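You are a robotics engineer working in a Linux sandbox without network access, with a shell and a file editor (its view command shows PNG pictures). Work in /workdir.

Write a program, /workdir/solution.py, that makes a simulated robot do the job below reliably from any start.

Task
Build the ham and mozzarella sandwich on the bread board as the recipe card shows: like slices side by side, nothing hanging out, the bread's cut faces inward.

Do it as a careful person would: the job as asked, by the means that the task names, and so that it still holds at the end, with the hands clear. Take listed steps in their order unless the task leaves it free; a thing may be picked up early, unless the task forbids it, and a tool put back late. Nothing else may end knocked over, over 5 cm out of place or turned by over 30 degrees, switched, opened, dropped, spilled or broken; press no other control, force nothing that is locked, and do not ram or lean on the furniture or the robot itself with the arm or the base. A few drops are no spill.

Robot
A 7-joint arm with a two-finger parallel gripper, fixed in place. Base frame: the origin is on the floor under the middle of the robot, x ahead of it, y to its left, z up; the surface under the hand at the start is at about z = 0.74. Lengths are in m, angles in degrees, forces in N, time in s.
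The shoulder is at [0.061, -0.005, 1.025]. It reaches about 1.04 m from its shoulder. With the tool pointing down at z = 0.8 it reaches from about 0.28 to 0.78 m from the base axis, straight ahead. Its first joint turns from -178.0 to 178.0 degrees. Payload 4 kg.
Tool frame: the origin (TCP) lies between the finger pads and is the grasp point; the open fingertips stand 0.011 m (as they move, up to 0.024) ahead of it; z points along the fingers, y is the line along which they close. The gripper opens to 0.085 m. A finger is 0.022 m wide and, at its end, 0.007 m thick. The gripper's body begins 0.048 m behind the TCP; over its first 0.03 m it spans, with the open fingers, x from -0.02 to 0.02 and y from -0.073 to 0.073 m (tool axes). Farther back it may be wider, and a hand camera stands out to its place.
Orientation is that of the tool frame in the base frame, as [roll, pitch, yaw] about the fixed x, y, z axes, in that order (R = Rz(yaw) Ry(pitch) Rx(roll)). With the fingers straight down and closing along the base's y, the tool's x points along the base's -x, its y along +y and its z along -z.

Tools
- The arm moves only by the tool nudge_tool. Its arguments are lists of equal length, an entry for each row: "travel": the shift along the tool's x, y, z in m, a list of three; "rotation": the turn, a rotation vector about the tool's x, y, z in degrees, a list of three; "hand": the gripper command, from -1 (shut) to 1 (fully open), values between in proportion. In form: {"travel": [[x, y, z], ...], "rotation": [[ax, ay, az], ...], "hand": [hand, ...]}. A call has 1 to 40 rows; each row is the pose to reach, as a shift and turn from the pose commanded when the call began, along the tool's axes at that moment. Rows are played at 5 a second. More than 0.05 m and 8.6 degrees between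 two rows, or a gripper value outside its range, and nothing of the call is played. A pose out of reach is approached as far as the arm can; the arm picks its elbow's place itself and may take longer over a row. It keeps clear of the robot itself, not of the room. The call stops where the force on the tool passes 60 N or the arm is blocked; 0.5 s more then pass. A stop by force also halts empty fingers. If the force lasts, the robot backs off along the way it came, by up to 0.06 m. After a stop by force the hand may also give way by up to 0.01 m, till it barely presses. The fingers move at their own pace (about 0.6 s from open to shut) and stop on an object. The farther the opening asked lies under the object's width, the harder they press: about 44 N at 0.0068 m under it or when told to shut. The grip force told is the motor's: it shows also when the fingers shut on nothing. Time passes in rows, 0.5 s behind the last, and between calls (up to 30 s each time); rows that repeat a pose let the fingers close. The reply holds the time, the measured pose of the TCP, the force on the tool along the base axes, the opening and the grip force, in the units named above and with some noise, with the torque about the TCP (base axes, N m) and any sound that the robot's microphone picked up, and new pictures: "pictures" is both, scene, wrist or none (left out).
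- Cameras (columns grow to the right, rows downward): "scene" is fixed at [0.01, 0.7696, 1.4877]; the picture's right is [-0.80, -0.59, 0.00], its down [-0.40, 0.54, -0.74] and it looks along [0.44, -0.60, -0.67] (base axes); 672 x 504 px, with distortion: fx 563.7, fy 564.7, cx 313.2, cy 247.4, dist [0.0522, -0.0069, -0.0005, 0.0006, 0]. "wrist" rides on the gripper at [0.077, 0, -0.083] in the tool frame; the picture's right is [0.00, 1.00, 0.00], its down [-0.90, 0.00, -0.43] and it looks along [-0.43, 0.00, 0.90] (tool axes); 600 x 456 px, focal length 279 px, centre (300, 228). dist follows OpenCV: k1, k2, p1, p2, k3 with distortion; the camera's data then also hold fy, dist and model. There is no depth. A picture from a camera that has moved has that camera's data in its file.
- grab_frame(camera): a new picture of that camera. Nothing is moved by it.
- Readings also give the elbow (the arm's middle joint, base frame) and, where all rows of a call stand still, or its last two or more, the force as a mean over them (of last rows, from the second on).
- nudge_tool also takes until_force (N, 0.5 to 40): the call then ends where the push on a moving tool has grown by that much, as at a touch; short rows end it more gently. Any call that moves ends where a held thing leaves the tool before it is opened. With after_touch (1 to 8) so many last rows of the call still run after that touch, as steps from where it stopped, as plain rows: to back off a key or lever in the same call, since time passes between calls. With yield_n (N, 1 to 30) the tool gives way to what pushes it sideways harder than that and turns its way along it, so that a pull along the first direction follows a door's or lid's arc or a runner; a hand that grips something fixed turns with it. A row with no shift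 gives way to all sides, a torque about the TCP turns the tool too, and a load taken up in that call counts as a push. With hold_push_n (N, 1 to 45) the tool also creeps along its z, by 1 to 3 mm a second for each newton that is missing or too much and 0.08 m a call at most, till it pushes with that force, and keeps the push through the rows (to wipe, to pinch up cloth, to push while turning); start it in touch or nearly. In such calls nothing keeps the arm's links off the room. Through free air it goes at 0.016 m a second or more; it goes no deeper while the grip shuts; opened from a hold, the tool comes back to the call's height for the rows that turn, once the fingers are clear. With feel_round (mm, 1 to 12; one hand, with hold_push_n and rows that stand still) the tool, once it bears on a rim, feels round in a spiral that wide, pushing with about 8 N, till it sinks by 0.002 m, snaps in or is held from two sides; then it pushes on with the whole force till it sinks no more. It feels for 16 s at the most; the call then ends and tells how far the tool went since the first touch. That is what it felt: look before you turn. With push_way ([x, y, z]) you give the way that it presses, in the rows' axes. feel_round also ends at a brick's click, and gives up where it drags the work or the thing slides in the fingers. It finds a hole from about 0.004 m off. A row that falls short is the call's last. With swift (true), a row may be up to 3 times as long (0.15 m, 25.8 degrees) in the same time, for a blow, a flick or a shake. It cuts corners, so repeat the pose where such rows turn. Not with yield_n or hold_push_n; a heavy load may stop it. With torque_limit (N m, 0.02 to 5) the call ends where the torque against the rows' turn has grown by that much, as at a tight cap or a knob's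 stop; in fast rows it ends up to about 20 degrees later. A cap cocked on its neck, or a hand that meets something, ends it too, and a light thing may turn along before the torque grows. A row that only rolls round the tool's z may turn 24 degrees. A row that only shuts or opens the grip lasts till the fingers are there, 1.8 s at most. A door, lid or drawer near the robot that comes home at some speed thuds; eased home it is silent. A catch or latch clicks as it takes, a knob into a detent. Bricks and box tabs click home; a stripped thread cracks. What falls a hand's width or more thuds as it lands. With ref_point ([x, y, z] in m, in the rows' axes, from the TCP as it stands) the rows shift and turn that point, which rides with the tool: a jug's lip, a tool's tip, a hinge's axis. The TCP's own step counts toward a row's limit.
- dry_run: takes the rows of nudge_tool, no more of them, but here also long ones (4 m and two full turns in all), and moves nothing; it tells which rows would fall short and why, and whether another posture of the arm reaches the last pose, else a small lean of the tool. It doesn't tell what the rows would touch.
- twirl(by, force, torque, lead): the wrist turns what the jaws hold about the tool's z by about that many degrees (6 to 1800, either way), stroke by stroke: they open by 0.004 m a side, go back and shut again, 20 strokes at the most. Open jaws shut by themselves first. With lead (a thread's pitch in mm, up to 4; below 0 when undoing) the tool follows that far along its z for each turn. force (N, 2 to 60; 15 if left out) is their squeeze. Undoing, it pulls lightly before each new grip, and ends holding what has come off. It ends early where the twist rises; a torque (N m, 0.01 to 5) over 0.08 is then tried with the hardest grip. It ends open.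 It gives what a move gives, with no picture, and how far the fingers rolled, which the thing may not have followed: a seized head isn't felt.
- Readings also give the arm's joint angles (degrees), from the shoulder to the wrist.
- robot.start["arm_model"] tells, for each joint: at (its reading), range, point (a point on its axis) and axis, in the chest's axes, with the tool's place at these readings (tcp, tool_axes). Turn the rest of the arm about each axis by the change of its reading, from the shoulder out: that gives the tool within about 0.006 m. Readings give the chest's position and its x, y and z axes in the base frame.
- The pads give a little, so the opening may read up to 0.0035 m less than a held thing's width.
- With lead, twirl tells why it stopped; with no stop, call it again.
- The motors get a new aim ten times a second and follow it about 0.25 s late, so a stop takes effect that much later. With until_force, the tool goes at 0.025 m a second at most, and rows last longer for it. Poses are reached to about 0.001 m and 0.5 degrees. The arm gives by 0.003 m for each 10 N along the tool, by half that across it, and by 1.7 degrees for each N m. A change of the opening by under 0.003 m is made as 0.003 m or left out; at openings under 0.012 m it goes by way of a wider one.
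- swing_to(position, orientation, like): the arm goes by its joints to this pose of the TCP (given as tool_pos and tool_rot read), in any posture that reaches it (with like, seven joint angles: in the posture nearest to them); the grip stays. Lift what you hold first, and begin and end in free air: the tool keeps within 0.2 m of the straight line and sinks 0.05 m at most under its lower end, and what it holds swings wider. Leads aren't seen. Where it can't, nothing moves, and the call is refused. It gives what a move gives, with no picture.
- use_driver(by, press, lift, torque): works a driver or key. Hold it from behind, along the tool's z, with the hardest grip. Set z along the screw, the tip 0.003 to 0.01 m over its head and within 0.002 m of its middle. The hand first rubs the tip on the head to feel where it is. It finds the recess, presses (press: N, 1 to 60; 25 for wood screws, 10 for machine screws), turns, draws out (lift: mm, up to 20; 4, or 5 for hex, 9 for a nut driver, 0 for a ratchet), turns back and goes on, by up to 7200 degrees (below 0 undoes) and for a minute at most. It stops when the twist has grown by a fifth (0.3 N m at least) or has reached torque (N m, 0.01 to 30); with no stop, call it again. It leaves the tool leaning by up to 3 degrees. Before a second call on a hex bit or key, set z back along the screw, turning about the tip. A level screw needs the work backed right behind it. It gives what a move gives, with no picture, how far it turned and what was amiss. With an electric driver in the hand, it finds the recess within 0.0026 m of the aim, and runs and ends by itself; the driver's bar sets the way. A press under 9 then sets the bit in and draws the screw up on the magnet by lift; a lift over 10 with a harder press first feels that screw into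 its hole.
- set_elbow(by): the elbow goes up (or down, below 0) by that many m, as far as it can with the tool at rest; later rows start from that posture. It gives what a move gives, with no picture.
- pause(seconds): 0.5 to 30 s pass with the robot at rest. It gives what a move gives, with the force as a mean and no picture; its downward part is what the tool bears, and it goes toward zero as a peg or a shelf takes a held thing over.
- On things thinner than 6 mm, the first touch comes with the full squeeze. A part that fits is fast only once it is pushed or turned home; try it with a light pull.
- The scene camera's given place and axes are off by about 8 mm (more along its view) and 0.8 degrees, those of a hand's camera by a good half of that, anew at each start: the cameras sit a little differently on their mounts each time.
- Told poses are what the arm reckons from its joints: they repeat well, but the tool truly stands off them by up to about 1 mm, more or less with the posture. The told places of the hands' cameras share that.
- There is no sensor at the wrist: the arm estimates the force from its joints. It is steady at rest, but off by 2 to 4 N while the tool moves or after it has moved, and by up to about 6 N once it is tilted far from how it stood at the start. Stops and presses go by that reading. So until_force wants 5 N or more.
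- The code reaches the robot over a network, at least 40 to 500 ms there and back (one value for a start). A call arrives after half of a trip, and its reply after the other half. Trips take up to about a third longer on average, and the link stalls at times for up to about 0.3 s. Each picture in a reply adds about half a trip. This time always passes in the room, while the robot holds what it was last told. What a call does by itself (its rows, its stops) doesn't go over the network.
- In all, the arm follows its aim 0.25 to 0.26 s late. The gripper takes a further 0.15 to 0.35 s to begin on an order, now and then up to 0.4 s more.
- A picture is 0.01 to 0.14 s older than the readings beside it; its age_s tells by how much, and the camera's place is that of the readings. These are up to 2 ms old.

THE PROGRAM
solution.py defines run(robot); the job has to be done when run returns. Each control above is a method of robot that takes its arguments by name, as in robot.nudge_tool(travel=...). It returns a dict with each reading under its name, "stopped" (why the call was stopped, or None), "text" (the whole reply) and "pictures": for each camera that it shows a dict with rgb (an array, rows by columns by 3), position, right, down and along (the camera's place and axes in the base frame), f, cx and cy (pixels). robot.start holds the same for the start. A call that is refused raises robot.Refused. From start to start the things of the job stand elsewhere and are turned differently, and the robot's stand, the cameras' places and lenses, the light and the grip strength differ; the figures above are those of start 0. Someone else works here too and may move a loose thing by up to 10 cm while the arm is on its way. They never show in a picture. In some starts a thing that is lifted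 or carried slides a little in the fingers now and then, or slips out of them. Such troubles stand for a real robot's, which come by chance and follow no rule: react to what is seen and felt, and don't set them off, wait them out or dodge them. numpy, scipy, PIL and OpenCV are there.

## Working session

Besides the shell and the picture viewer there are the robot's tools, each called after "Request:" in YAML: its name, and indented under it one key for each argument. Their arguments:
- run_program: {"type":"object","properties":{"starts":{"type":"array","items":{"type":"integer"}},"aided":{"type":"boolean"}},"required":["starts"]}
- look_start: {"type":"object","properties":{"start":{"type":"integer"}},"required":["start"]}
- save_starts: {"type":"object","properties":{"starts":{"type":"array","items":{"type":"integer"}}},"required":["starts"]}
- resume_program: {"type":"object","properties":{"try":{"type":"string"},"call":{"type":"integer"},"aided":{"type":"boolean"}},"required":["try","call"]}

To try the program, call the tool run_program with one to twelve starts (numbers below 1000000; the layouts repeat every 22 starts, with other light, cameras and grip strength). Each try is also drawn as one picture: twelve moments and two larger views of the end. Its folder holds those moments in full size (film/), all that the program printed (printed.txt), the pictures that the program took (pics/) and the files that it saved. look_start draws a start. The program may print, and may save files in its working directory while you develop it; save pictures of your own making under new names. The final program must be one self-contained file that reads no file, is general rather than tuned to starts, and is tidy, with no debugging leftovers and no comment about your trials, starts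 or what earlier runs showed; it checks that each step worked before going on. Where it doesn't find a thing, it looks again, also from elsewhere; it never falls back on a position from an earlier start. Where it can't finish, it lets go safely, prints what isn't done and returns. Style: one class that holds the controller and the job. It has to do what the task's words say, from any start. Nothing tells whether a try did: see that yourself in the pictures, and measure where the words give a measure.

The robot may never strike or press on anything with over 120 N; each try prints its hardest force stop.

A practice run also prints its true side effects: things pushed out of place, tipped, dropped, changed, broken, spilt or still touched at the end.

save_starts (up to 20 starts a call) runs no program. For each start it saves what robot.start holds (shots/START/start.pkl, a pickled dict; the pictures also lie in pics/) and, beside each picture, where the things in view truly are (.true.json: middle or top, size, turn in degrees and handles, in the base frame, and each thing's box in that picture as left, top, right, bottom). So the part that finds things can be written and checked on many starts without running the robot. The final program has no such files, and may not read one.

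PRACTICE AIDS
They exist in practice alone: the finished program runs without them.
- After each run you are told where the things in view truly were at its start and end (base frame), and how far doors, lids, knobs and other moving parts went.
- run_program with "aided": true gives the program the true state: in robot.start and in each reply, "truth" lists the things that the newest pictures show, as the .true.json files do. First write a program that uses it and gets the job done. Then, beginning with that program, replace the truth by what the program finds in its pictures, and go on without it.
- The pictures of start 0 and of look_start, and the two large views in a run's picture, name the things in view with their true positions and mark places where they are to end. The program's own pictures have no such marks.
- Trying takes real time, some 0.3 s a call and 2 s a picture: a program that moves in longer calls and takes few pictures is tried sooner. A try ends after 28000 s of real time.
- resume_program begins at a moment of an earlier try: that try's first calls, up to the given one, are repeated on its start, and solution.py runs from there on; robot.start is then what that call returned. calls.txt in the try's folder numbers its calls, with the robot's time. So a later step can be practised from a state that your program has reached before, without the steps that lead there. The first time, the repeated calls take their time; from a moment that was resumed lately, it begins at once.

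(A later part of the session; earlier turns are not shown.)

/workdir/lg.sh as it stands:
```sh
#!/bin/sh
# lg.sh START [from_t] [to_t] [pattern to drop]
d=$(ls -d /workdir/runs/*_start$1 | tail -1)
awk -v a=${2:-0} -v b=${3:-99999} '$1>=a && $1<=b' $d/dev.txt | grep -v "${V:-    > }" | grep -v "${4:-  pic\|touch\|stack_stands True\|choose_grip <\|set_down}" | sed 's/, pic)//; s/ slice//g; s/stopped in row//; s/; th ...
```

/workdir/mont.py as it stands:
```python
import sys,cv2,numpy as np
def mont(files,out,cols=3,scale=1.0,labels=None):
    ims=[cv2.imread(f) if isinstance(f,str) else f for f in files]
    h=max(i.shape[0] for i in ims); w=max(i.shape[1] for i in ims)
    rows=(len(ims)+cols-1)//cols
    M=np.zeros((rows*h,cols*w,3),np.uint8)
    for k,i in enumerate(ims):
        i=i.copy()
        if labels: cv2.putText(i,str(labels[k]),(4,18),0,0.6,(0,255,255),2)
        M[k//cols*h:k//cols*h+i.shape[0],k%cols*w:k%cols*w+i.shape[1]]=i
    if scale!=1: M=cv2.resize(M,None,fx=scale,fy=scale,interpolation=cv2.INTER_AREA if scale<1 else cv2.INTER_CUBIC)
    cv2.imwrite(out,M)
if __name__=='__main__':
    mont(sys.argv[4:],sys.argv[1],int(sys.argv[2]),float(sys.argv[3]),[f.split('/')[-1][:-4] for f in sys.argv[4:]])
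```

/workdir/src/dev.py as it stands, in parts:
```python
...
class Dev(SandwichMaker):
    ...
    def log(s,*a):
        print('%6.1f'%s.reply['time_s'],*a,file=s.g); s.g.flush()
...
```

```bash
cd /workdir && sed -n 296,572p src/sol.py
```

```text
        shape, outward = self.outline(look._replace(width=look.width * squeeze))
        heights, sizes = np.array(look.slices).T + [[guess.base], [0]]
        each = np.arange(len(shape))
        stiffness = np.diag([1e-3, 1e-3, 1e-4 if look.length > look.width else 1, 1e-4])
        for reach in (span, span, 0.6 * span, look.rough + 0.001):
            normals = self.put(outward, 0, yaw)
            rings = np.array([self.put(shape * size * scale, xy, yaw) for size in sizes])
            rim = (((rings - eye[:2]) * normals).sum(2) / (eye[2] - heights)[:, None]).argmax(0)
            points, steps = rings[rim, each], np.linspace(-1, 1, 41) * (reach + 0.001)
            probes = [points[:, None] + normals[:, None] * (steps[:, None] + side) for side in (-0.0007, 0.0007)]
            inner, outer = (self.sample(picture, picture.rgb, probe, heights[rim, None]) for probe in probes)
            free = np.minimum(*(self.sample(picture, picture.free, probe, heights[rim, None]) for probe in probes)) > 0.99
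            change = (inner - outer) / (inner.max(2, keepdims=True) + 0.15)
            edge = free * (np.maximum(change @ look.contrast, 0) + 0.15 * np.linalg.norm(change, axis=2))
            best = (edge * (1 - 0.6 * (steps / steps[-1]) ** 2)).argmax(1)
            strength, apart = edge[each, best], np.abs(steps - steps[best, None])
            peak = np.maximum(edge - 0.6 * strength[:, None], 0) * (apart < 0.0013) + 1e-9 * (apart == 0)
            offset = (peak * steps).sum(1) / peak.sum(1)
            seen = free[:, 14:27].all(1)
            weight = clear = seen * np.clip(strength / 0.08, 0, 1)
            arm = points - xy
            lever = np.c_[normals, arm[:, 0] * normals[:, 1] - arm[:, 1] * normals[:, 0], (arm * normals).sum(1)]
            for _ in range(6):
                step = np.linalg.solve(lever.T * weight @ lever + stiffness, lever.T * weight @ offset)
                miss = offset - lever @ step
                weight = clear / (1 + (2 * miss / look.rough) ** 2)
            xy, yaw, scale = xy + step[:2], yaw + math.degrees(step[2]), scale * (1 + step[3])
        fit = (clear * (np.abs(miss) < look.rough)).sum() / max(seen.sum(), 1)
        inside = self.put(np.vstack([shape * size for size in (0.3, 0.6, 0.85)]), xy, yaw)
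        colour = self.share(picture, guess.name, inside, heights[-1])
        if fit < 0.55 or seen.mean() < 0.4 or abs(scale - 1) > 0.14 or colour < 0.4:
            return None
        return guess._replace(xy=xy, yaw=yaw, fit=fit * min(seen.mean() / 0.75, 1))

    def search(self, picture, name, centre, radius, base):
        """The things of that name that lie at height base within a radius of the centre, the clearest first."""
        look = LOOKS[name]
        cell = look.width / 22 + 0.0005
        margin = int((look.length / 2 + 0.008) / cell) + 1
        count = int(radius / cell) + margin
        grid = np.dstack(np.meshgrid(*(middle + np.arange(-count, count + 1) * cell for middle in centre)))
        coloured = self.coloured(picture, look)
        layers = [self.sample(picture, layer, grid, base + look.slices[len(look.slices) // 2][0])
                  for layer in (coloured, picture.free, coloured * picture.hsv[..., 1])]
        yaws = range(0, 180, 10 if look.length > look.width else 180)
        shape, outward = self.outline(look)
        scores = []
        for yaw in yaws:
            body, ring = np.zeros((2, 2 * margin + 1, 2 * margin + 1), np.float32)
            for mask, points in ((body, shape), (ring, shape + outward * 0.007)):
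                cv2.fillConvexPoly(mask, np.int32(np.round(self.put(points, 0, yaw) / cell + margin)), 1)
            (inside, seen, depth), (around, seen_around, depth_around) = (
                [cv2.matchTemplate(layer, mask / mask.sum(), cv2.TM_CCORR) for layer in layers]
                for mask in (body, ring - body))
            # The same colour round about counts against a match, unless it is paler there, like wood under crust.
            deeper = np.clip(depth / np.maximum(inside, 0.01) - depth_around / np.maximum(around, 0.01), 0, 0.15)
            scores.append(inside / np.maximum(seen, 0.7) - (0.7 - 4.5 * deeper) * around / np.maximum(seen_around, 0.3))
        score, turn = np.max(scores, 0), np.argmax(scores, 0)
        found = []
        for _ in range(8):
            row, column = np.unravel_index(score.argmax(), score.shape)
            if score[row, column] < 0.4:
                break
            guess = Sighting(name, grid[row + margin, column + margin], yaws[turn[row, column]], base, 0)
            sighting = self.trace(picture, guess, 0.003 + 1.5 * cell)
            if sighting and sighting.fit > 0.68:
                found.append(sighting)
            cv2.circle(score, (int(column), int(row)), int(0.7 * look.width / cell), 0, -1)
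        found.sort(key=lambda sighting: -sighting.fit)
        return [sighting for rank, sighting in enumerate(found)
                if all(np.linalg.norm(sighting.xy - clearer.xy) > 0.6 * look.width for clearer in found[:rank])]

    def clutter(self, picture, piece):
        """A layer that marks the rims and things around a piece, and in part what is hidden."""
        look = LOOKS[piece.name]
        shape, outward = self.outline(look)
        border = self.put(shape + outward * (0.008 if piece.name in (BOTTOM, COURGETTE) else 0.004), piece.xy, piece.yaw)
        hull = np.vstack([np.c_[border, np.full(len(border), piece.base + z)] for z in (0, look.slices[-1][0])])
        layer = np.where(picture.free > 0, picture.edges, np.float32(0.1))
        return cv2.fillConvexPoly(layer, cv2.convexHull(np.int32(self.project(picture, hull))), 0)

    # Finding things

    def level(self):
        """The height at which the next piece of the recipe is to lie."""
        below = {piece.name for piece in self.laid} - {name for name, _ in RECIPE[len(self.laid):]}
        return self.table + BOARD_HEIGHT + sum(HANDLING[name].height for name in below)

    def on_stack(self, xy):
        return bool(self.laid) and self.covers(self.roll, xy, 0.003)

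    def support(self, xy):
        """The height at which a loose piece would lie at that place."""
        if self.on_stack(xy):
            return self.level()
        return self.table + (BOARD_HEIGHT if self.board and self.covers(self.board, xy) else PLATTER_FLOOR)

    def scan(self, picture, name, centre, radius):
        """The things of that name near a place that are not yet part of the sandwich."""
        if name == BOARD:
            return self.search(picture, name, centre, radius, self.table)
        bases = {self.table + PLATTER_FLOOR, self.table + BOARD_HEIGHT, self.level()}
        return [piece for base in bases for piece in self.search(picture, name, centre, radius, base)
                if abs(self.support(piece.xy) - base) < 0.001
                and all(other.name != name or np.linalg.norm(other.xy - piece.xy) > 0.02 for other in self.laid)]

    def view(self, spot, height, turn=0, tilt=0):
        """A picture of a spot with the fingertips that high over the table."""
        heading = self.azimuth(spot) + turn
        grip = Grip(spot - 0.025 * self.way(heading), heading, tilt, 0)
        z = max(self.table + height, self.level() + 0.075 if self.laid and self.near_stack(spot) else 0)
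        if self.opening < OPEN:
            self.hand(OPEN)
        self.move(grip if tilt else self.stance(grip, z, 26) or grip._replace(tilt=26), z)
        return self.snap()

    def survey(self, wanted, turn=90):
        """Sweeps the table for the wanted things; keeps the places that more than one view agrees on."""
        seen = {name: [] for name in wanted}
        azimuths = np.arange(-39, 60, 13)
        for azimuth in azimuths if self.azimuth(self.pose()[0]) < 10 else azimuths[::-1]:
            spot = SHOULDER[:2] + (0.56 if turn else 0.5) * self.way(azimuth)
            picture = self.view(spot, 0.28, turn, 25)
            for name in wanted:
                for thing in self.scan(picture, name, spot, 0.36):
                    same = [group for group in seen[name] if np.linalg.norm(group[0].xy - thing.xy) < 0.03]
                    if same:
                        same[0].append(thing)
                    else:
                        seen[name].append([thing])
        for name in wanted:
            groups = sorted(seen[name], key=lambda group: -sum(thing.fit for thing in group))
            self.spots[name] += [np.mean([thing.xy for thing in group], 0) for group in groups if len(group) > 1]

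    def locate(self, name):
        """Finds a thing where it was last seen, or else anywhere; returns it and the picture that shows it."""
        spots = self.spots[name]
        views = ((0.26, 0, 25), (0.26, 90, 25)) if name == BOARD else ((0.09, 0), (0.15, 70))
        for turn in (None, 90, 0, -90):
            if turn is not None:
                self.survey([name], turn)
            while spots:
                for view in views:
                    picture = self.view(spots[0], *view)
                    found = self.scan(picture, name, spots[0], 0.13)
                    if found:
                        thing = min(found, key=lambda thing: np.linalg.norm(thing.xy - spots[0]))
                        spots[0] = thing.xy
                        return thing, picture
                spots.pop(0)
        raise RuntimeError(f'no {name} is to be found')

    def calibrate(self):
        """Learns how the hand camera sits on its mount, from views of the small slices from all sides."""
        marks = [(name, xy) for name in (TOMATO, MOZZARELLA, HAM, ROCKET) for xy in self.spots[name][:2]]
        middle, base = np.median([xy for _, xy in marks], 0), self.table + PLATTER_FLOOR
        seen = []
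        for view in ((0.28, 90, 25), (0.18, 100), (0.18, 10), (0.18, -80), (0.12, -20)):
            picture = self.view(middle, *view)
            for index, (name, xy) in enumerate(marks):
                for piece in self.search(picture, name, xy, 0.02, base)[:1]:
                    z = base + np.mean(LOOKS[name].slices, 0)[0]
                    seen.append((picture, index, z, self.project(picture, np.r_[piece.xy, z])))

        def misses(values):
            places = values[6:].reshape(-1, 2)
            return np.concatenate([self.project(picture, np.r_[places[index], z], values[:6]) - pixel
                                   for picture, index, z, pixel in seen] + [values[:6] / 0.025])

        start = np.r_[self.mount, np.ravel([xy for _, xy in marks])]
        result = least_squares(misses, start, loss='soft_l1', f_scale=0.4, x_scale=0.001)
        if len(seen) < 12 or np.median(np.abs(result.fun)) > 1:
            return False
        self.mount = result.x[:6]
        return True

    def find_board(self):
        """Finds the board; until the roll lies on it, plans the roll along its middle, within reach."""
        self.board, _ = self.locate(BOARD)
        if not self.laid:
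            ends = self.put(np.array([[0.06, 0], [-0.06, 0]]), self.board.xy, self.board.yaw)
            excess = np.clip(np.linalg.norm(ends - SHOULDER[:2], axis=1).max() - 0.7, 0, 0.045)
            xy = self.board.xy - excess * self.way(self.azimuth(self.board.xy))
            self.roll = self.board._replace(name=BOTTOM, xy=xy)

    def prepare(self):
        """Looks over the table, feels its height on the board and calibrates the camera."""
        home = self.attitude(90, 0).as_euler('xyz', degrees=True).tolist()
        self.reply = self.robot.swing_to(position=[0.52, 0, 1.04], orientation=home, like=[0, 25, 0, 85, 0, 70, 90])
        for turn in (90, 0, -90):
            missing = [name for name in LOOKS if not self.spots[name]]
            if missing:
                self.survey(missing, turn)
        missing = [name for name in LOOKS if not self.spots[name]]
        if missing:
            raise RuntimeError(f'no {" and no ".join(missing)} is to be found')
        self.find_board()
        grip = Grip(self.roll.xy, self.azimuth(self.roll.xy), 0, 0)
        self.move(grip, self.table + BOARD_HEIGHT + 0.03)
        self.table = self.touch(grip, self.table + BOARD_HEIGHT) - BOARD_HEIGHT
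        self.rise(0.08, 0.04)
        if not self.calibrate():
            for name in (TOMATO, MOZZARELLA, HAM, ROCKET):
                self.spots[name].clear()
            self.survey([TOMATO, MOZZARELLA, HAM, ROCKET])
            if not self.calibrate():
                raise RuntimeError('the hand camera cannot be calibrated')
        self.find_board()

    # Handling the pieces

    def seat(self):
        """Where the next piece of the recipe is to lie; the second of two like slices goes beside the first."""
        name, offset = RECIPE[len(self.laid)]
        if self.laid and self.laid[-1].name == name and self.local(self.laid[-1].xy, self.roll)[0] > 0:
            offset = -offset
        return Sighting(name, self.roll.xy + offset * self.way(self.roll.yaw), self.roll.yaw, self.level(), 1)

    def near_stack(self, xy):
        return np.linalg.norm(xy - self.roll.xy) < 0.17

    def headroom(self, xy):
        """The height at which a piece or the fingertips pass over everything near that place."""
        return max(self.table + 0.037, self.level() + 0.018 if self.near_stack(xy) else 0)

    def laying_grip(self, grip, seat):
        """The grip as it is when its piece lies on the seat. Both hams have their pinched edge the same way, so
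        that the fingers let go of the second one over the smooth edge of the first."""
        if seat.name != HAM:
            return grip._replace(xy=seat.xy, heading=self.nearest(seat.yaw, self.azimuth(seat.xy)))
        return grip._replace(xy=seat.xy + HAM_PINCH * self.way(seat.yaw),
                             heading=self.nearest(seat.yaw + 90 * grip.side, self.azimuth(seat.xy), 360))

    def grips(self, piece):
        """The grips on a piece that the wrist can turn to, both here and at its seat."""
        look, azimuth = LOOKS[piece.name], self.azimuth(piece.xy)
        if piece.name == HAM:
            options = [Grip(piece.xy + side * HAM_PINCH * self.way(heading - 90), heading, 0, side)
                       for heading in (piece.yaw + 90, piece.yaw - 90) for side in (1, -1)]
        elif look.length > look.width or self.on_stack(piece.xy):
            yaw = piece.yaw if look.length > look.width else self.roll.yaw
            options = [Grip(piece.xy, yaw + turn, 0, 0) for turn in (0, 180)]
        else:
            options = [Grip(piece.xy, azimuth + turn, 0, 0) for turn in range(-90, 90, 15)]
        return [grip for grip in options
                if all(abs(self.nearest(pose.heading - self.azimuth(pose.xy), 0, 360)) < WRIST_TURN
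                       for pose in (grip, self.laying_grip(grip, self.seat())))]

    def footprints(self, grip, handling):
        """Points on the floor that the two fingers sweep as they close."""
        across = np.linspace(handling.narrow / 2, handling.wide / 2 + 0.009, 12)
        points = np.dstack(np.meshgrid(np.linspace(-FINGER - 0.003, FINGER + 0.002, 14), np.r_[across, -across]))
        return self.put(points, grip.xy, grip.heading)

    def choose_grip(self, piece, picture):
        """The grip with the most room for the fingers and the least tilt; None if the piece lies too far out."""
        handling, clutter = HANDLING[piece.name], self.clutter(picture, piece)

        def cost(grip):
            tried = sum(np.linalg.norm(grip.xy - other.xy) < 0.005
                        and abs(self.nearest(grip.heading - other.heading, 0)) < 20 for other in self.failed)
            return (self.sample(picture, clutter, self.footprints(grip, handling), piece.base).mean() + 0.1 * tried
                    + grip.tilt / 300 + abs(self.nearest(grip.heading - self.azimuth(grip.xy), 0, 360)) / 3000)

        reached = [self.stance(grip, piece.base + handling.tips, handling.tilt) for grip in self.grips(piece)]
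        return min(filter(None, reached), key=cost, default=None)

    def lower_around(self, piece, grip):
        """Sets the open fingers down at a piece; returns the grip and the height of what the piece lies on, or
        None if the piece has moved or something is in the way."""
        handling = HANDLING[piece.name]
        hover = max(self.headroom(grip.xy), piece.base + handling.height + 0.008)
        self.opening = handling.wide
        self.move(grip, hover, within=0.001)
        again = self.trace(self.snap(), piece)
        if not again or np.linalg.norm(again.xy - piece.xy) > 0.004:
            return None
```

```bash
cd /workdir && V=zzz ./lg.sh 7 100 200 | head -120
```

```text
 101.1 > move<close_on<advance 2 miss [-.3 -0. -1. ] F -.3 cmd 72.0 w 72.1 g .0
 103.3 > hand<close_on<advance 4 miss [-.3 .2 1.1] F 2.4 cmd 52.0 w 53.7 g 2.7
 103.3 close_on True w .0537 g 2.7 F 2.4
 105.0 > move<carry<advance 4 miss [ .6 -.9 -1.2] F 1.1 cmd 52.0 w 53.2 g 2.4
 105.0 in_hand 0 w .0532 g 2.4 z .7847 true-[ 1. -.5] yaw 0 z .785 tilt 1
 108.3 > move<carry<advance 8 miss [.5 .6 1.1] F -1.0 cmd 52.0 w 53.2 g 2.2
 109.6 > move<carry<advance 2 miss [-0. .1 -.4] F .4 cmd 52.0 w 53.2 g 1.1
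 112.0 > move<carry<advance 8 miss [-.3 .1 .4] F -.4 cmd 52.0 w 53.2 g 2.2
 112.0 in_hand 0 w .0532 g 2.2 z .7847 true-[ 1.3 -.3] yaw -0 z .786 tilt 1
 122.1 > hand<view<locate 4 miss [ 0. 0. -.2] F .6 cmd 85.0 w 84.8 g .0
 125.0 > move<view<locate 10 miss [-0. .7 -.1] F -.5 cmd 85.0 w 84.8 g .1
 125.0 locate (<roll bottom [.5848 .2368] yaw 86 base .7562 fit 1.00 | true-[.2 .9] yaw 0 z .765 tilt 0> w .0848 g .1 F -.5
 125.0 ACCEPT <roll bottom [.5848 .2368] yaw 86 base .7562 fit 1.00 | true-[.2 .9] yaw 0 z .765 tilt 0> SEAT true-[.8 .2] yaw 1 z .765 tilt 0
 128.7 > move<view<locate 10 miss [-1.1 .1 .3] F -.7 cmd 85.0 w 84.8 g .1
 128.7 locate (<courgette [.659 .5445] yaw 79 base .7442 fit 1.00 | true-[.3 1. ] yaw 0 z .747 tilt 0> w .0848 g .1 F -.7
 131.8 > move<lower_around<advance 7 miss [ .6 -.4 -.4] F .5 cmd 62.0 w 62.1 g .0
 139.9 lower_around (<G [.659 .5441] h 79 t 22 s 0>, .7441) w .0621 g .2 F 2.4
 141.3 > move<close_on<advance 2 miss [-.2 .4 .2] F .3 cmd 62.0 w 62.1 g .1
 143.6 > hand<close_on<advance 4 miss [-.3 -.3 -.3] F .0 cmd 46.5 w 46.7 g .1
 143.6 STOP hand<close_on<advance 4: left the tool [.6572, .5375, .7688] [-1.8, -1.3, .0] .0467 .1
 145.2 > hand<close_on<advance 4 miss [.1 0. .2] F .0 cmd 46.5 w 46.7 g .0
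 147.1 > hand<close_on<advance 4 miss [ 0. 0. -.1] F .1 cmd 54.5 w 54.8 g .1
 149.2 > hand<close_on<advance 4 miss [0. 0. .1] F .1 cmd 45.5 w 45.6 g .1
 151.3 > hand<close_on<advance 4 miss [ 0. 0. -.1] F .3 cmd 53.5 w 53.7 g .1
 153.3 > hand<close_on<advance 4 miss [0. 0. .1] F .3 cmd 44.5 w 45.1 g 1.4
 155.4 > hand<close_on<advance 4 miss [0. 0. 0.] F .2 cmd 52.5 w 53.2 g .0
 157.7 > hand<close_on<advance 4 miss [ 0. -.2 -.4] F -.2 cmd 43.5 w 43.5 g .1
 157.7 STOP hand<close_on<advance 4: left the tool [.6573, .5373, .7686] [-1.1, -1.1, -.2] .0435 .1
 159.3 > hand<close_on<advance 4 miss [0. 0. 0.] F -.4 cmd 43.5 w 43.5 g .0
 161.6 > hand<close_on<advance 4 miss [ .2 -.2 .3] F -.3 cmd 51.5 w 51.6 g .0
 163.5 > hand<close_on<advance 4 miss [0. .1 0. ] F -.3 cmd 42.5 w 43.2 g .9
 165.6 > hand<close_on<advance 4 miss [0. 0. 0.] F -.2 cmd 50.5 w 51.3 g .1
 167.6 > hand<close_on<advance 4 miss [ 0. -.1 .1] F -.1 cmd 41.5 w 42.1 g 2.2
 167.6 close_on True w .0421 g 2.2 F -.1
 169.4 > move<carry<advance 4 miss [-.6 0. -.3] F -.2 cmd 41.5 w 42.1 g 2.1
 169.4 in_hand 0 w .0421 g 2.1 z .7782 true-[-0. -.7] yaw 0 z .781 tilt 0
 172.0 > move<carry<advance 6 miss [ .4 -.9 .1] F 1.2 cmd 41.5 w 42.1 g 2.0
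 173.3 > move<carry<advance 2 miss [.5 1.3 1.1] F -1.5 cmd 41.5 w 42.1 g 2.3
 176.0 > move<carry<advance 9 miss [-.9 .3 -.7] F .2 cmd 41.5 w 42.1 g 2.2
 176.0 in_hand 0 w .0421 g 2.2 z .7932 true-[-.2 -.1] yaw 0 z .795 tilt 0
 187.3 > hand<view<locate 4 miss [-.1 -.1 -.2] F 1.0 cmd 85.0 w 84.8 g .0
 190.3 > move<view<locate 10 miss [-.8 -.2 .5] F .5 cmd 85.0 w 84.8 g .1
 190.3 locate (<courgette [.5858 .2287] yaw 86 base .7742 fit .81 | true-[7.2 1.3] yaw 0 z .778 tilt 0> w .0848 g .1 F .5
 193.9 > move<lower_around<advance 10 miss [-.4 .1 -1.2] F .4 cmd 62.0 w 62.1 g .0
 195.2 > move<lower_around<advance 2 miss [ .8 -.2 .9] F .2 cmd 62.0 w 62.1 g .1
 195.2 lower_around None w .0621 g .1 F .2
 197.9 > hand<view<locate 4 miss [-.1 0. -.1] F .1 cmd 85.0 w 84.8 g .0
```

```bash
cd /workdir && V=zzz ./lg.sh 7 197 330 | grep -v "move<view\|hand<view\|move<lower\|move<carry" | head -120; cat runs/020_start7/printed.txt
```

```text
 200.8 locate (<courgette [.5858 .2285] yaw 85 base .7742 fit .81 | true-[7.4 1.4] yaw 1 z .778 tilt 0> w .0848 g .1 F 1.5
 204.6 lower_around None w .0621 g .0 F 1.8
 210.1 locate (<courgette [.5862 .2362] yaw 86 base .7742 fit .71 | true-[-.2 1.1] yaw 0 z .778 tilt 0> w .0848 g .0 F -.4
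 210.1 ACCEPT <courgette [.5862 .2362] yaw 86 base .7742 fit .71 | true-[-.2 1.1] yaw 0 z .778 tilt 0> SEAT true-[-.8 -.2] yaw 0 z .778 tilt 0
 213.9 locate (<tomato [ .4707 -.0762] yaw 0 base .7442 fit 1.00 | true-[-1.7 .2] yaw 0 z .748 tilt 0> w .0848 g .1 F .1
 223.2 lower_around (<G [ .4707 -.0763] h 4 t 0 s 0>, .7442) w .0659 g .1 F 1.9
 224.5 > move<close_on<advance 2 miss [.5 .1 .4] F -.2 cmd 66.0 w 65.9 g .0
 226.8 > hand<close_on<advance 4 miss [-.1 .1 .1] F .7 cmd 45.0 w 45.6 g 2.0
 226.8 close_on True w .0456 g 2.0 F .7
 228.5 in_hand 0 w .0456 g 1.9 z .7782 true-[-2.7 .3] yaw 0 z .780 tilt 1
 236.0 in_hand 0 w .0456 g 1.4 z .8002 true-[-2. -.3] yaw 0 z .803 tilt 1
 236.0 stack_stands False w .0456 g 1.4 F .8
 236.0 give_back > ()
 239.9 > move<give_back<carry 12 miss [-.5 -.1 .1] F -.5 cmd 45.0 w 45.6 g 1.4
 249.6 > hand<give_back<carry 4 miss [-.1 0. -.2] F -.4 cmd 85.0 w 85.3 g .1
 249.6 review > ()
 252.8 locate (<bread board [.584 .2366] yaw 85 base .7402 fit 1.00 | true-[.3 1. ] yaw -0 z .748 tilt 0> w .0853 g .1 F -.1
 259.4 locate (<tomato [ .4708 -.0768] yaw -0 base .7442 fit 1.00 | true-[-1.8 .8] yaw 0 z .748 tilt 0> w .0853 g .0 F 1.0
 268.5 lower_around (<G [ .4707 -.0769] h 4 t 0 s 0>, .7438) w .0664 g .1 F 2.5
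 269.8 > move<close_on<advance 2 miss [-1.2 .3 -.3] F -.2 cmd 66.0 w 66.4 g .1
 271.0 > move<close_on<advance 2 miss [ .4 -.3 -.3] F .1 cmd 66.0 w 66.4 g .2
 273.5 > hand<close_on<advance 4 miss [-.1 .2 -.3] F -.2 cmd 45.0 w 45.9 g 1.4
 273.5 STOP hand<close_on<advance 4: left the tool [.471, -.077, .7657] [-.6, -2.1, -.2] .0459 1.4
 275.2 > hand<close_on<advance 4 miss [ 0. -.1 .1] F -.2 cmd 45.0 w 45.9 g 1.7
 275.2 close_on True w .0459 g 1.7 F -.2
 276.9 in_hand 0 w .0459 g 1.8 z .7782 true-[-1.9 -.2] yaw 0 z .782 tilt 0
 284.4 in_hand 0 w .0459 g 1.2 z .8002 true-[-2.6 .1] yaw 0 z .804 tilt 1
 284.4 stack_stands False w .0459 g 1.2 F -.9
 284.4 give_back > ()
 288.3 > move<give_back<carry 12 miss [-.7 -1. .2] F .9 cmd 45.0 w 45.9 g 1.4
 297.9 > hand<give_back<carry 4 miss [-.1 -.1 0. ] F 1.5 cmd 85.0 w 85.3 g .1
 297.9 review > ()
 301.2 locate (<bread board [.5841 .2361] yaw 85 base .7402 fit 1.00 | true-[.8 1.2] yaw -0 z .748 tilt 0> w .0853 g .1 F .5
 307.7 locate (<tomato [ .4709 -.0778] yaw -0 base .7442 fit 1.00 | true-[-1.9 -.2] yaw 0 z .748 tilt 0> w .0853 g .1 F 2.2
 317.6 lower_around (<G [ .4709 -.0779] h 34 t 0 s 0>, .7439) w .0664 g .3 F 1.2
 318.8 > move<close_on<advance 2 miss [-.4 -.9 0. ] F -.3 cmd 66.0 w 66.4 g .0
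 320.1 > move<close_on<advance 2 miss [-0. .5 -.3] F -.4 cmd 66.0 w 66.4 g .1
 322.4 > hand<close_on<advance 4 miss [ .1 -.2 -.4] F -.3 cmd 45.0 w 45.9 g 1.0
 322.4 STOP hand<close_on<advance 4: left the tool [.471, -.0776, .7657] [.5, -.3, -.3] .0459 1.0
 324.1 > hand<close_on<advance 4 miss [.1 0. .2] F -.2 cmd 45.0 w 45.9 g 1.2
 326.2 > hand<close_on<advance 4 miss [0. 0. 0.] F -.2 cmd 53.0 w 52.9 g .0
 328.3 > hand<close_on<advance 4 miss [ 0. -.1 .3] F .8 cmd 44.0 w 44.8 g 1.8
 328.3 close_on True w .0448 g 1.8 F .8
 329.9 in_hand 0 w .0448 g 1.7 z .7782 true-[-.9 .1] yaw 0 z .781 tilt 0
Stopped: the tomato slice will not come to lie on its seat. Not laid: tomato slice, tomato slice, mozzarella slice, mozzarella slice, ham slice, ham slice, rocket leaf, rocket leaf, roll top.
```

```bash
cd /workdir && python3 - <<'E'
import json
for l in open('runs/020_start7/log.jsonl'):
    d=json.loads(l)
    if 120<d['t']<300:
        for t in d['truth']:
            if t['name'].startswith('courg'):
                print(d['k'],round(d['t']),d['tag'][:30],{k:v for k,v in t.items() if k not in('box','name','own_corners')})
E
```

```text
19 125 view<locate<advance roll botto {'centre': [0.658, 0.545, 0.747], 'size': [0.13, 0.048, 0.007], 'yaw': -101.0, 'tilt': 0, 'foot_top_z': [0.744, 0.751]}
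20 129 view<locate<advance courgette  {'centre': [0.658, 0.545, 0.747], 'size': [0.13, 0.048, 0.007], 'yaw': -101.0, 'tilt': 0, 'foot_top_z': [0.744, 0.751]}
21 132 lower_around<advance<run courg {'centre': [0.658, 0.545, 0.747], 'size': [0.13, 0.048, 0.007], 'yaw': -101.0, 'tilt': 0, 'foot_top_z': [0.744, 0.751]}
22 169 carry<advance<run courgette sl {'centre': [0.659, 0.544, 0.781], 'size': [0.13, 0.048, 0.007], 'yaw': -101.0, 'tilt': 0, 'foot_top_z': [0.778, 0.785]}
23 176 carry<advance<run courgette sl {'centre': [0.502, 0.213, 0.795], 'size': [0.13, 0.048, 0.007], 'yaw': -94.0, 'tilt': 0, 'foot_top_z': [0.792, 0.799]}
24 190 view<locate<advance courgette  {'centre': [0.585, 0.236, 0.778], 'size': [0.13, 0.048, 0.007], 'yaw': -94.0, 'tilt': 0, 'foot_top_z': [0.774, 0.781]}
25 195 lower_around<advance<run courg {'centre': [0.585, 0.236, 0.778], 'size': [0.13, 0.048, 0.007], 'yaw': -94.0, 'tilt': 0, 'foot_top_z': [0.774, 0.781]}
26 201 view<locate<advance courgette  {'centre': [0.585, 0.236, 0.778], 'size': [0.13, 0.048, 0.007], 'yaw': -94.0, 'tilt': 0, 'foot_top_z': [0.774, 0.781]}
27 205 lower_around<advance<run courg {'centre': [0.585, 0.236, 0.778], 'size': [0.13, 0.048, 0.007], 'yaw': -94.0, 'tilt': 0, 'foot_top_z': [0.774, 0.781]}
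28 210 view<locate<advance courgette  {'centre': [0.585, 0.236, 0.778], 'size': [0.13, 0.048, 0.007], 'yaw': -94.0, 'tilt': 0, 'foot_top_z': [0.774, 0.781]}
29 214 view<locate<advance tomato sli {'centre': [0.585, 0.236, 0.778], 'size': [0.13, 0.048, 0.007], 'yaw': -94.0, 'tilt': 0, 'foot_top_z': [0.774, 0.781]}
30 216 lower_around<advance<run tomat {'centre': [0.585, 0.236, 0.778], 'size': [0.13, 0.048, 0.007], 'yaw': -94.0, 'tilt': 0, 'foot_top_z': [0.774, 0.781]}
31 228 carry<advance<run tomato slice {'centre': [0.585, 0.236, 0.778], 'size': [0.13, 0.048, 0.007], 'yaw': -94.0, 'tilt': 0, 'foot_top_z': [0.774, 0.781]}
32 236 carry<advance<run tomato slice {'centre': [0.585, 0.236, 0.778], 'size': [0.13, 0.048, 0.007], 'yaw': -94.0, 'tilt': 0, 'foot_top_z': [0.774, 0.781]}
33 253 view<locate<find_board tomato  {'centre': [0.585, 0.236, 0.778], 'size': [0.13, 0.048, 0.007], 'yaw': -94.0, 'tilt': 0, 'foot_top_z': [0.774, 0.781]}
34 256 view<review<carry tomato slice {'centre': [0.585, 0.236, 0.778], 'size': [0.13, 0.048, 0.007], 'yaw': -94.0, 'tilt': 0, 'foot_top_z': [0.774, 0.781]}
35 259 view<locate<advance tomato sli {'centre': [0.585, 0.236, 0.778], 'size': [0.13, 0.048, 0.007], 'yaw': -94.0, 'tilt': 0, 'foot_top_z': [0.774, 0.781]}
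36 262 lower_around<advance<run tomat {'centre': [0.585, 0.236, 0.778], 'size': [0.13, 0.048, 0.007], 'yaw': -94.0, 'tilt': 0, 'foot_top_z': [0.774, 0.781]}
37 277 carry<advance<run tomato slice {'centre': [0.585, 0.236, 0.778], 'size': [0.13, 0.048, 0.007], 'yaw': -94.0, 'tilt': 0, 'foot_top_z': [0.774, 0.781]}
38 284 carry<advance<run tomato slice {'centre': [0.585, 0.236, 0.778], 'size': [0.13, 0.048, 0.007], 'yaw': -94.0, 'tilt': 0, 'foot_top_z': [0.774, 0.781]}
```

```bash
cd /workdir && cat xs.py | head -40; python3 - <<'E'
import cv2,numpy as np
ims=[cv2.imread(f'runs/020_start7/w{k:03d}.png') for k in (20,21,22,24,25,32)]
m=np.vstack([np.hstack(ims[:3]),np.hstack(ims[3:])]); cv2.imwrite('my/a.png',m)
E
```

```text
import sys,json,cv2,glob
from mont import mont
d=sorted(glob.glob('runs/*_start'+sys.argv[1]))[-1]
pre=tuple(sys.argv[2].split(',')); cols=int(sys.argv[3]); x0,y0,x1,y1=map(int,sys.argv[4:8]); sc=float(sys.argv[8]) if len(sys.argv)>8 else 1
L=[json.loads(l) for l in open(d+'/log.jsonl')]
S=[x for x in L if x['tag'].startswith(pre)]
if len(sys.argv)>9: a,b=map(int,sys.argv[9].split(':')); S=S[a:b]
mont([cv2.resize(cv2.imread(f'{d}/w{x["k"]:03d}.png')[y0:y1,x0:x1],None,fx=sc,fy=sc,interpolation=cv2.INTER_CUBIC if sc>1 else cv2.INTER_AREA) for x in S],'my/a.png',cols,1,[f'{x["k"]} {x["tag"]}' for x in S])
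```

View /workdir/my/a.png

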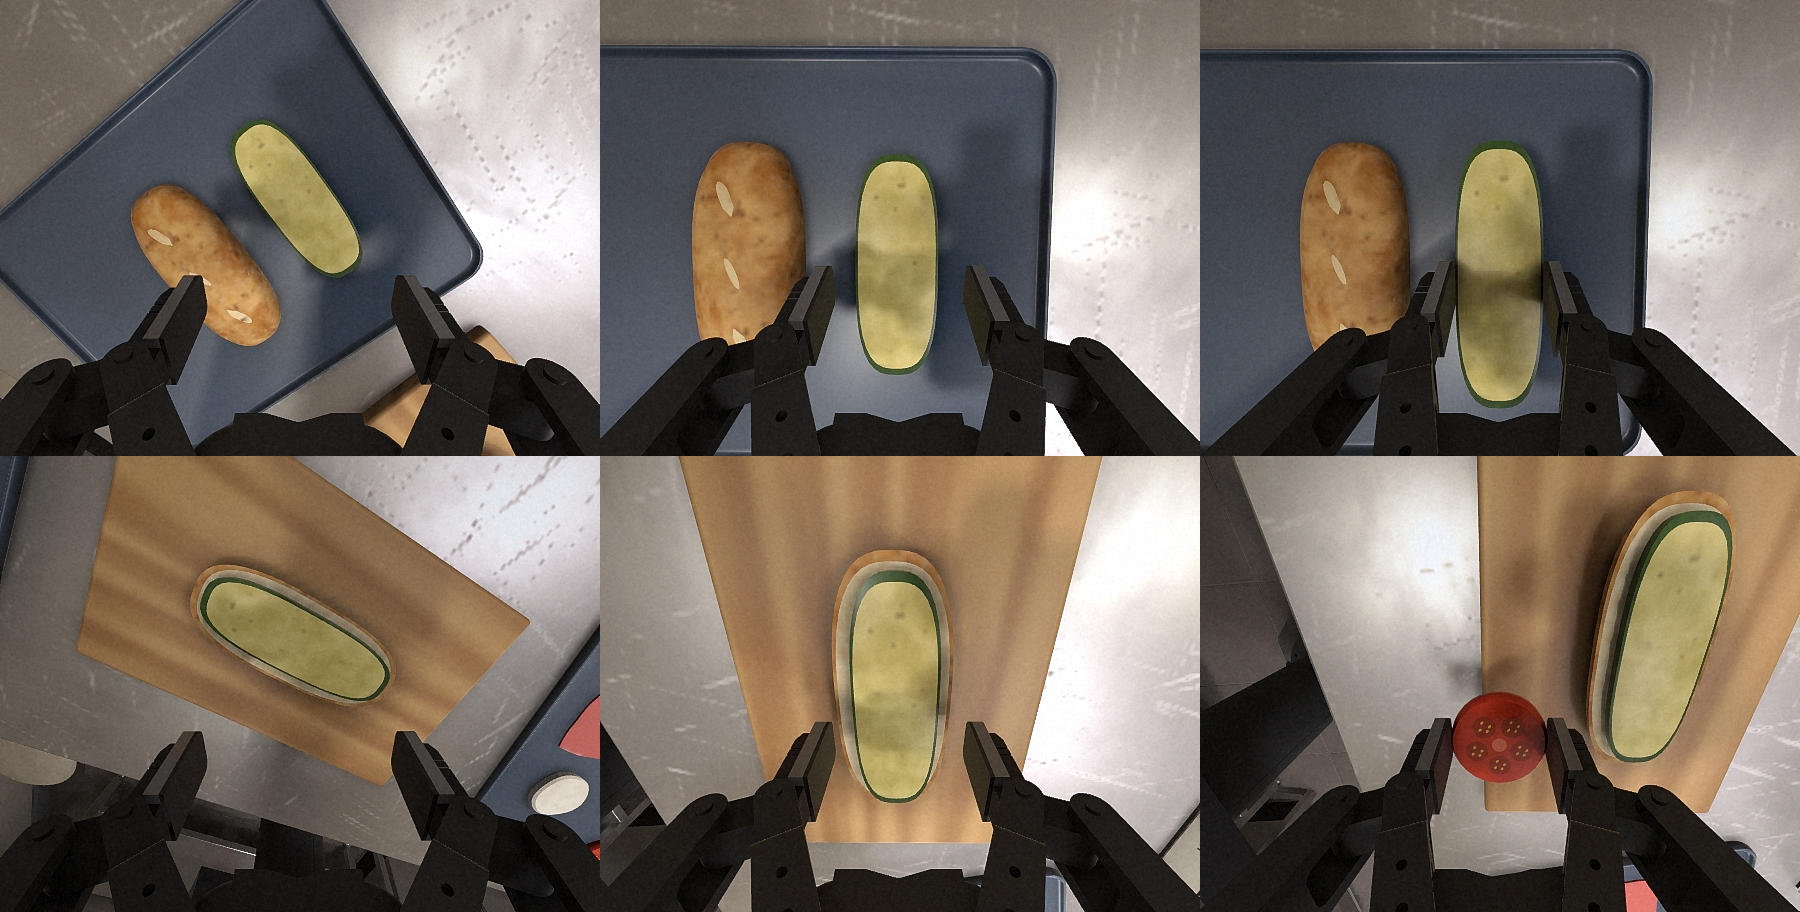

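```bash
cd /workdir && for d in runs/018_* runs/020_*; do echo == $d; awk '/locate \(<courg/ && !s {s=1} s&&/lower_around \(|close_on|slide_nearer >/ {print} s&&/in_hand/ {print; exit}' $d/dev.txt | grep -v "move<" | sed 's/  */ /g' | cut -c1-140; done
```

```text
== runs/018_start0
 126.0 lower_around (<G [0.6223 0.5441] h 97 t 20 s 0>, 0.7441) w 0.0625 g 0.0 F 2.1
 132.3 STOP hand<close_on<advance stopped in row 4: the held thing left the tool; the commanded pose is [0.6228, 0.5377, 0.768] [0.5, 0.1, 2
 133.6 close_on False w 0.0447 g 0.0 F 1.8
 149.7 lower_around (<G [0.6228 0.5437] h 97 t 20 s 0>, 0.7439) w 0.062 g 0.4 F 2.5
 153.4 close_on False w 0.044 g 0.0 F 1.0
 168.4 lower_around (<G [0.6232 0.544 ] h 98 t 22 s 0>, 0.7442) w 0.062 g 0.3 F 2.0
 171.1 close_on True w 0.0432 g 0.7 F 1.0
 172.5 in_hand -0.0001 w 0.0432 g 1.1 z 0.7780 true-[-1.9 0.4] yaw -1 z 0.779 tilt 0
== runs/018_start11
 158.2 slide_nearer > (<courgette slice [0.6819 0.5771] yaw 97 base 0.7443 fit 1.00 | true-[-0.1 -0.1] yaw 0 z 0.747 tilt 0>, pic)
 169.2 lower_around (<G [0.6863 0.5383] h 97 t 46 s 0>, 0.7445) w 0.0621 g 0.2 F 0.9
 172.7 close_on False w 0.0448 g 0.1 F 0.2
 181.7 slide_nearer > (<courgette slice [0.6819 0.5772] yaw 97 base 0.7443 fit 1.00 | true-[-0.2 -0.1] yaw 0 z 0.747 tilt 0>, pic)
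 192.4 lower_around (<G [0.6864 0.5382] h 97 t 46 s 0>, 0.7447) w 0.0621 g 0.1 F 1.6
 195.9 close_on False w 0.0448 g 0.1 F 0.0
 204.8 slide_nearer > (<courgette slice [0.6815 0.577 ] yaw 97 base 0.7443 fit 1.00 | true-[-0.1 -0.4] yaw 0 z 0.747 tilt 0>, pic)
 215.7 lower_around (<G [0.6864 0.5382] h 97 t 46 s 0>, 0.7447) w 0.0621 g 0.0 F 0.2
 219.2 close_on False w 0.0448 g 0.0 F -1.2
 227.8 slide_nearer > (<courgette slice [0.6818 0.577 ] yaw 97 base 0.7443 fit 1.00 | true-[-0. -0.2] yaw 0 z 0.747 tilt 0>, pic)
 241.3 lower_around (<G [0.6863 0.5381] h 97 t 46 s 0>, 0.7444) w 0.0621 g 0.6 F 2.4
 246.1 close_on False w 0.0448 g 0.1 F -0.6
 255.0 slide_nearer > (<courgette slice [0.6818 0.5772] yaw 97 base 0.7443 fit 1.00 | true-[-0.2 -0.1] yaw 0 z 0.747 tilt 0>, pic)
 266.0 lower_around (<G [0.6864 0.5382] h 97 t 46 s 0>, 0.7448) w 0.0621 g 0.0 F 0.6
 269.6 close_on False w 0.0448 g 0.0 F -0.7
 278.6 slide_nearer > (<courgette slice [0.6818 0.5772] yaw 97 base 0.7443 fit 1.00 | true-[-0.2 -0.2] yaw 0 z 0.747 tilt 0>, pic)
 289.7 lower_around (<G [0.6865 0.5382] h 97 t 46 s 0>, 0.7447) w 0.0621 g 0.0 F 0.1
 293.2 close_on False w 0.0448 g 0.2 F -1.0
 302.2 slide_nearer > (<courgette slice [0.6818 0.5773] yaw 97 base 0.7443 fit 1.00 | true-[-0.3 -0.2] yaw 0 z 0.747 tilt 0>, pic)
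 315.8 lower_around (<G [0.6866 0.5384] h 97 t 46 s 0>, 0.7447) w 0.0621 g 0.4 F 1.0
 319.5 close_on False w 0.0448 g 0.1 F -0.1
 328.4 slide_nearer > (<courgette slice [0.682 0.5772] yaw 97 base 0.7443 fit 1.00 | true-[-0.2 -0. ] yaw 0 z 0.747 tilt 0>, pic)
 341.1 lower_around (<G [0.6862 0.5384] h 97 t 46 s 0>, 0.7444) w 0.0621 g 0.1 F 0.7
 344.6 close_on False w 0.0448 g 0.0 F 0.0
 353.4 slide_nearer > (<courgette slice [0.6819 0.5772] yaw 97 base 0.7443 fit 1.00 | true-[-0.2 -0.1] yaw 0 z 0.747 tilt 0>, pic)
 365.4 lower_around (<G [0.6863 0.5382] h 97 t 46 s 0>, 0.7449) w 0.0621 g 0.1 F 0.2
 368.9 close_on False w 0.0448 g 0.1 F -1.2
== runs/018_start16
 107.8 lower_around (<G [0.7 0.4192] h 78 t 12 s 0>, 0.7444) w 0.062 g 0.1 F 0.3
 110.5 close_on True w 0.0464 g 3.6 F -0.8
 112.0 in_hand -0.0013 w 0.0464 g 4.1 z 0.7781 true-[-1. -0.1] yaw 1 z 0.781 tilt 0
== runs/018_start4
 122.0 slide_nearer > (<courgette slice [0.6947 0.5317] yaw 89 base 0.7443 fit 1.00 | true-[0.3 0.7] yaw -0 z 0.747 tilt 0>, pic)
 130.6 lower_around (<G [0.6939 0.5215] h 89 t 32 s 0>, 0.7442) w 0.0623 g 0.7 F 0.1
 133.5 close_on True w 0.0464 g 2.8 F -0.2
 150.1 lower_around (<G [0.6884 0.5175] h 69 t 20 s 0>, 0.7442) w 0.0621 g 0.1 F 2.2
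 153.1 close_on True w 0.0464 g 3.5 F -0.4
 154.5 in_hand -0.0008 w 0.0464 g 3.9 z 0.7783 true-[-0.1 0.9] yaw 0 z 0.781 tilt 0
== runs/020_start0
 115.9 lower_around (<G [0.6223 0.5443] h 97 t 20 s 0>, 0.7439) w 0.062 g 0.3 F 1.8
 118.4 > hand<close_on<advance 4 miss [-0.1 -0.1 0.1] F 1.8 cmd 46.5 w 46.0 g 4.8
 118.4 close_on True w 0.046 g 4.8 F 1.8
 119.8 in_hand 0 w 0.046 g 4.3 z 0.7780 true-[-1.9 0.2] yaw 0 z 0.780 tilt 1
== runs/020_start11
 123.0 slide_nearer > (<courgette slice [0.6811 0.5778] yaw 97 base 0.7443 fit 1.00 | true-[-0.9 -0.8] yaw 0 z 0.747 tilt 0>, pic)
 134.5 lower_around (<G [0.6846 0.5479] h 97 t 48 s 0>, 0.7445) w 0.0624 g 0.0 F -0.1
 138.2 > hand<close_on<slide_nearer 4 miss [ 0.1 -0.1 0.1] F 0.6 cmd 44.0 w 43.5 g 5.0
 138.2 close_on True w 0.0435 g 5.0 F 0.6
 159.9 lower_around (<G [0.6735 0.5223] h 76 t 20 s 0>, 0.7446) w 0.0624 g 0.1 F 0.6
 163.3 > hand<close_on<advance 4 miss [-0.1 0. 0. ] F 0.5 cmd 46.5 w 47.4 g 1.6
 163.3 close_on True w 0.0474 g 1.6 F 0.5
 165.1 in_hand -0.0041 w 0.0467 g 1.5 z 0.7783 true-[-0.8 -0.7] yaw -0 z 0.780 tilt 0
== runs/020_start16
 117.2 lower_around (<G [0.7001 0.4188] h 78 t 12 s 0>, 0.7441) w 0.0624 g 0.1 F 1.5
 120.1 > hand<close_on<advance 4 miss [0.1 0. 0.4] F 1.2 cmd 46.5 w 47.2 g 2.0
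 120.1 close_on True w 0.0472 g 2.0 F 1.2
 121.6 in_hand 0 w 0.0472 g 1.6 z 0.7780 true-[ 0.4 -0.6] yaw -0 z 0.781 tilt 0
== runs/020_start2
 121.7 lower_around (<G [0.5447 0.5164] h 89 t 0 s 0>, 0.7443) w 0.062 g 0.7 F 3.9
 125.6 > hand<close_on<advance 4 miss [0. 0. 0.2] F 1.6 cmd 46.5 w 46.4 g 3.3
 125.6 close_on True w 0.0464 g 3.3 F 1.6
 126.9 in_hand 0 w 0.0464 g 4.1 z 0.7778 true-[-1.1 -0.2] yaw -0 z 0.780 tilt 0
== runs/020_start4
 112.5 slide_nearer > (<courgette slice [0.6949 0.5312] yaw 89 base 0.7443 fit 1.00 | true-[0.8 0.9] yaw -0 z 0.747 tilt 0>, pic)
 121.2 lower_around (<G [0.6943 0.5216] h 89 t 32 s 0>, 0.7440) w 0.0623 g 0.6 F 0.5
 124.1 > hand<close_on<slide_nearer 4 miss [ 0.3 0.1 -0.1] F -1.0 cmd 46.4 w 46.7 g 1.5
 126.0 > hand<close_on<slide_nearer 4 miss [-0.1 0. -0.1] F -1.3 cmd 54.4 w 54.8 g 0.1
 127.8 > hand<close_on<slide_nearer 4 miss [0. 0. 0.2] F -0.9 cmd 45.4 w 46.4 g 2.3
 127.8 close_on True w 0.0464 g 2.3 F -0.9
 144.1 lower_around (<G [0.6895 0.5167] h 69 t 20 s 0>, 0.7441) w 0.0623 g 0.2 F 1.3
 147.1 > hand<close_on<advance 4 miss [0.2 0.1 0.2] F 0.1 cmd 46.5 w 46.7 g 2.0
 147.1 close_on True w 0.0467 g 2.0 F 0.1
 148.5 in_hand 0 w 0.0467 g 1.9 z 0.7783 true-[-0. 0.1] yaw -1 z 0.780 tilt 1
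== runs/020_start7
 139.9 lower_around (<G [0.659 0.5441] h 79 t 22 s 0>, 0.7441) w 0.0621 g 0.2 F 2.4
 143.6 > hand<close_on<advance 4 miss [-0.3 -0.3 -0.3] F 0.0 cmd 46.5 w 46.7 g 0.1
 143.6 STOP hand<close_on<advance stopped in row 4: the held thing left the tool; the commanded pose is [0.6572, 0.5375, 0.7688] [-1.8, -1.3
 145.2 > hand<close_on<advance 4 miss [0.1 0. 0.2] F 0.0 cmd 46.5 w 46.7 g 0.0
 147.1 > hand<close_on<advance 4 miss [ 0. 0. -0.1] F 0.1 cmd 54.5 w 54.8 g 0.1
 149.2 > hand<close_on<advance 4 miss [0. 0. 0.1] F 0.1 cmd 45.5 w 45.6 g 0.1
 151.3 > hand<close_on<advance 4 miss [ 0. 0. -0.1] F 0.3 cmd 53.5 w 53.7 g 0.1
 153.3 > hand<close_on<advance 4 miss [0. 0. 0.1] F 0.3 cmd 44.5 w 45.1 g 1.4
 155.4 > hand<close_on<advance 4 miss [0. 0. 0.] F 0.2 cmd 52.5 w 53.2 g 0.0
 157.7 > hand<close_on<advance 4 miss [ 0. -0.2 -0.4] F -0.2 cmd 43.5 w 43.5 g 0.1
 157.7 STOP hand<close_on<advance stopped in row 4: the held thing left the tool; the commanded pose is [0.6573, 0.5373, 0.7686] [-1.1, -1.1
 159.3 > hand<close_on<advance 4 miss [0. 0. 0.] F -0.4 cmd 43.5 w 43.5 g 0.0
 161.6 > hand<close_on<advance 4 miss [ 0.2 -0.2 0.3] F -0.3 cmd 51.5 w 51.6 g 0.0
 163.5 > hand<close_on<advance 4 miss [0. 0.1 0. ] F -0.3 cmd 42.5 w 43.2 g 0.9
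 165.6 > hand<close_on<advance 4 miss [0. 0. 0.] F -0.2 cmd 50.5 w 51.3 g 0.1
 167.6 > hand<close_on<advance 4 miss [ 0. -0.1 0.1] F -0.1 cmd 41.5 w 42.1 g 2.2
 167.6 close_on True w 0.0421 g 2.2 F -0.1
 169.4 in_hand 0 w 0.0421 g 2.1 z 0.7782 true-[-0. -0.7] yaw 0 z 0.781 tilt 0
```

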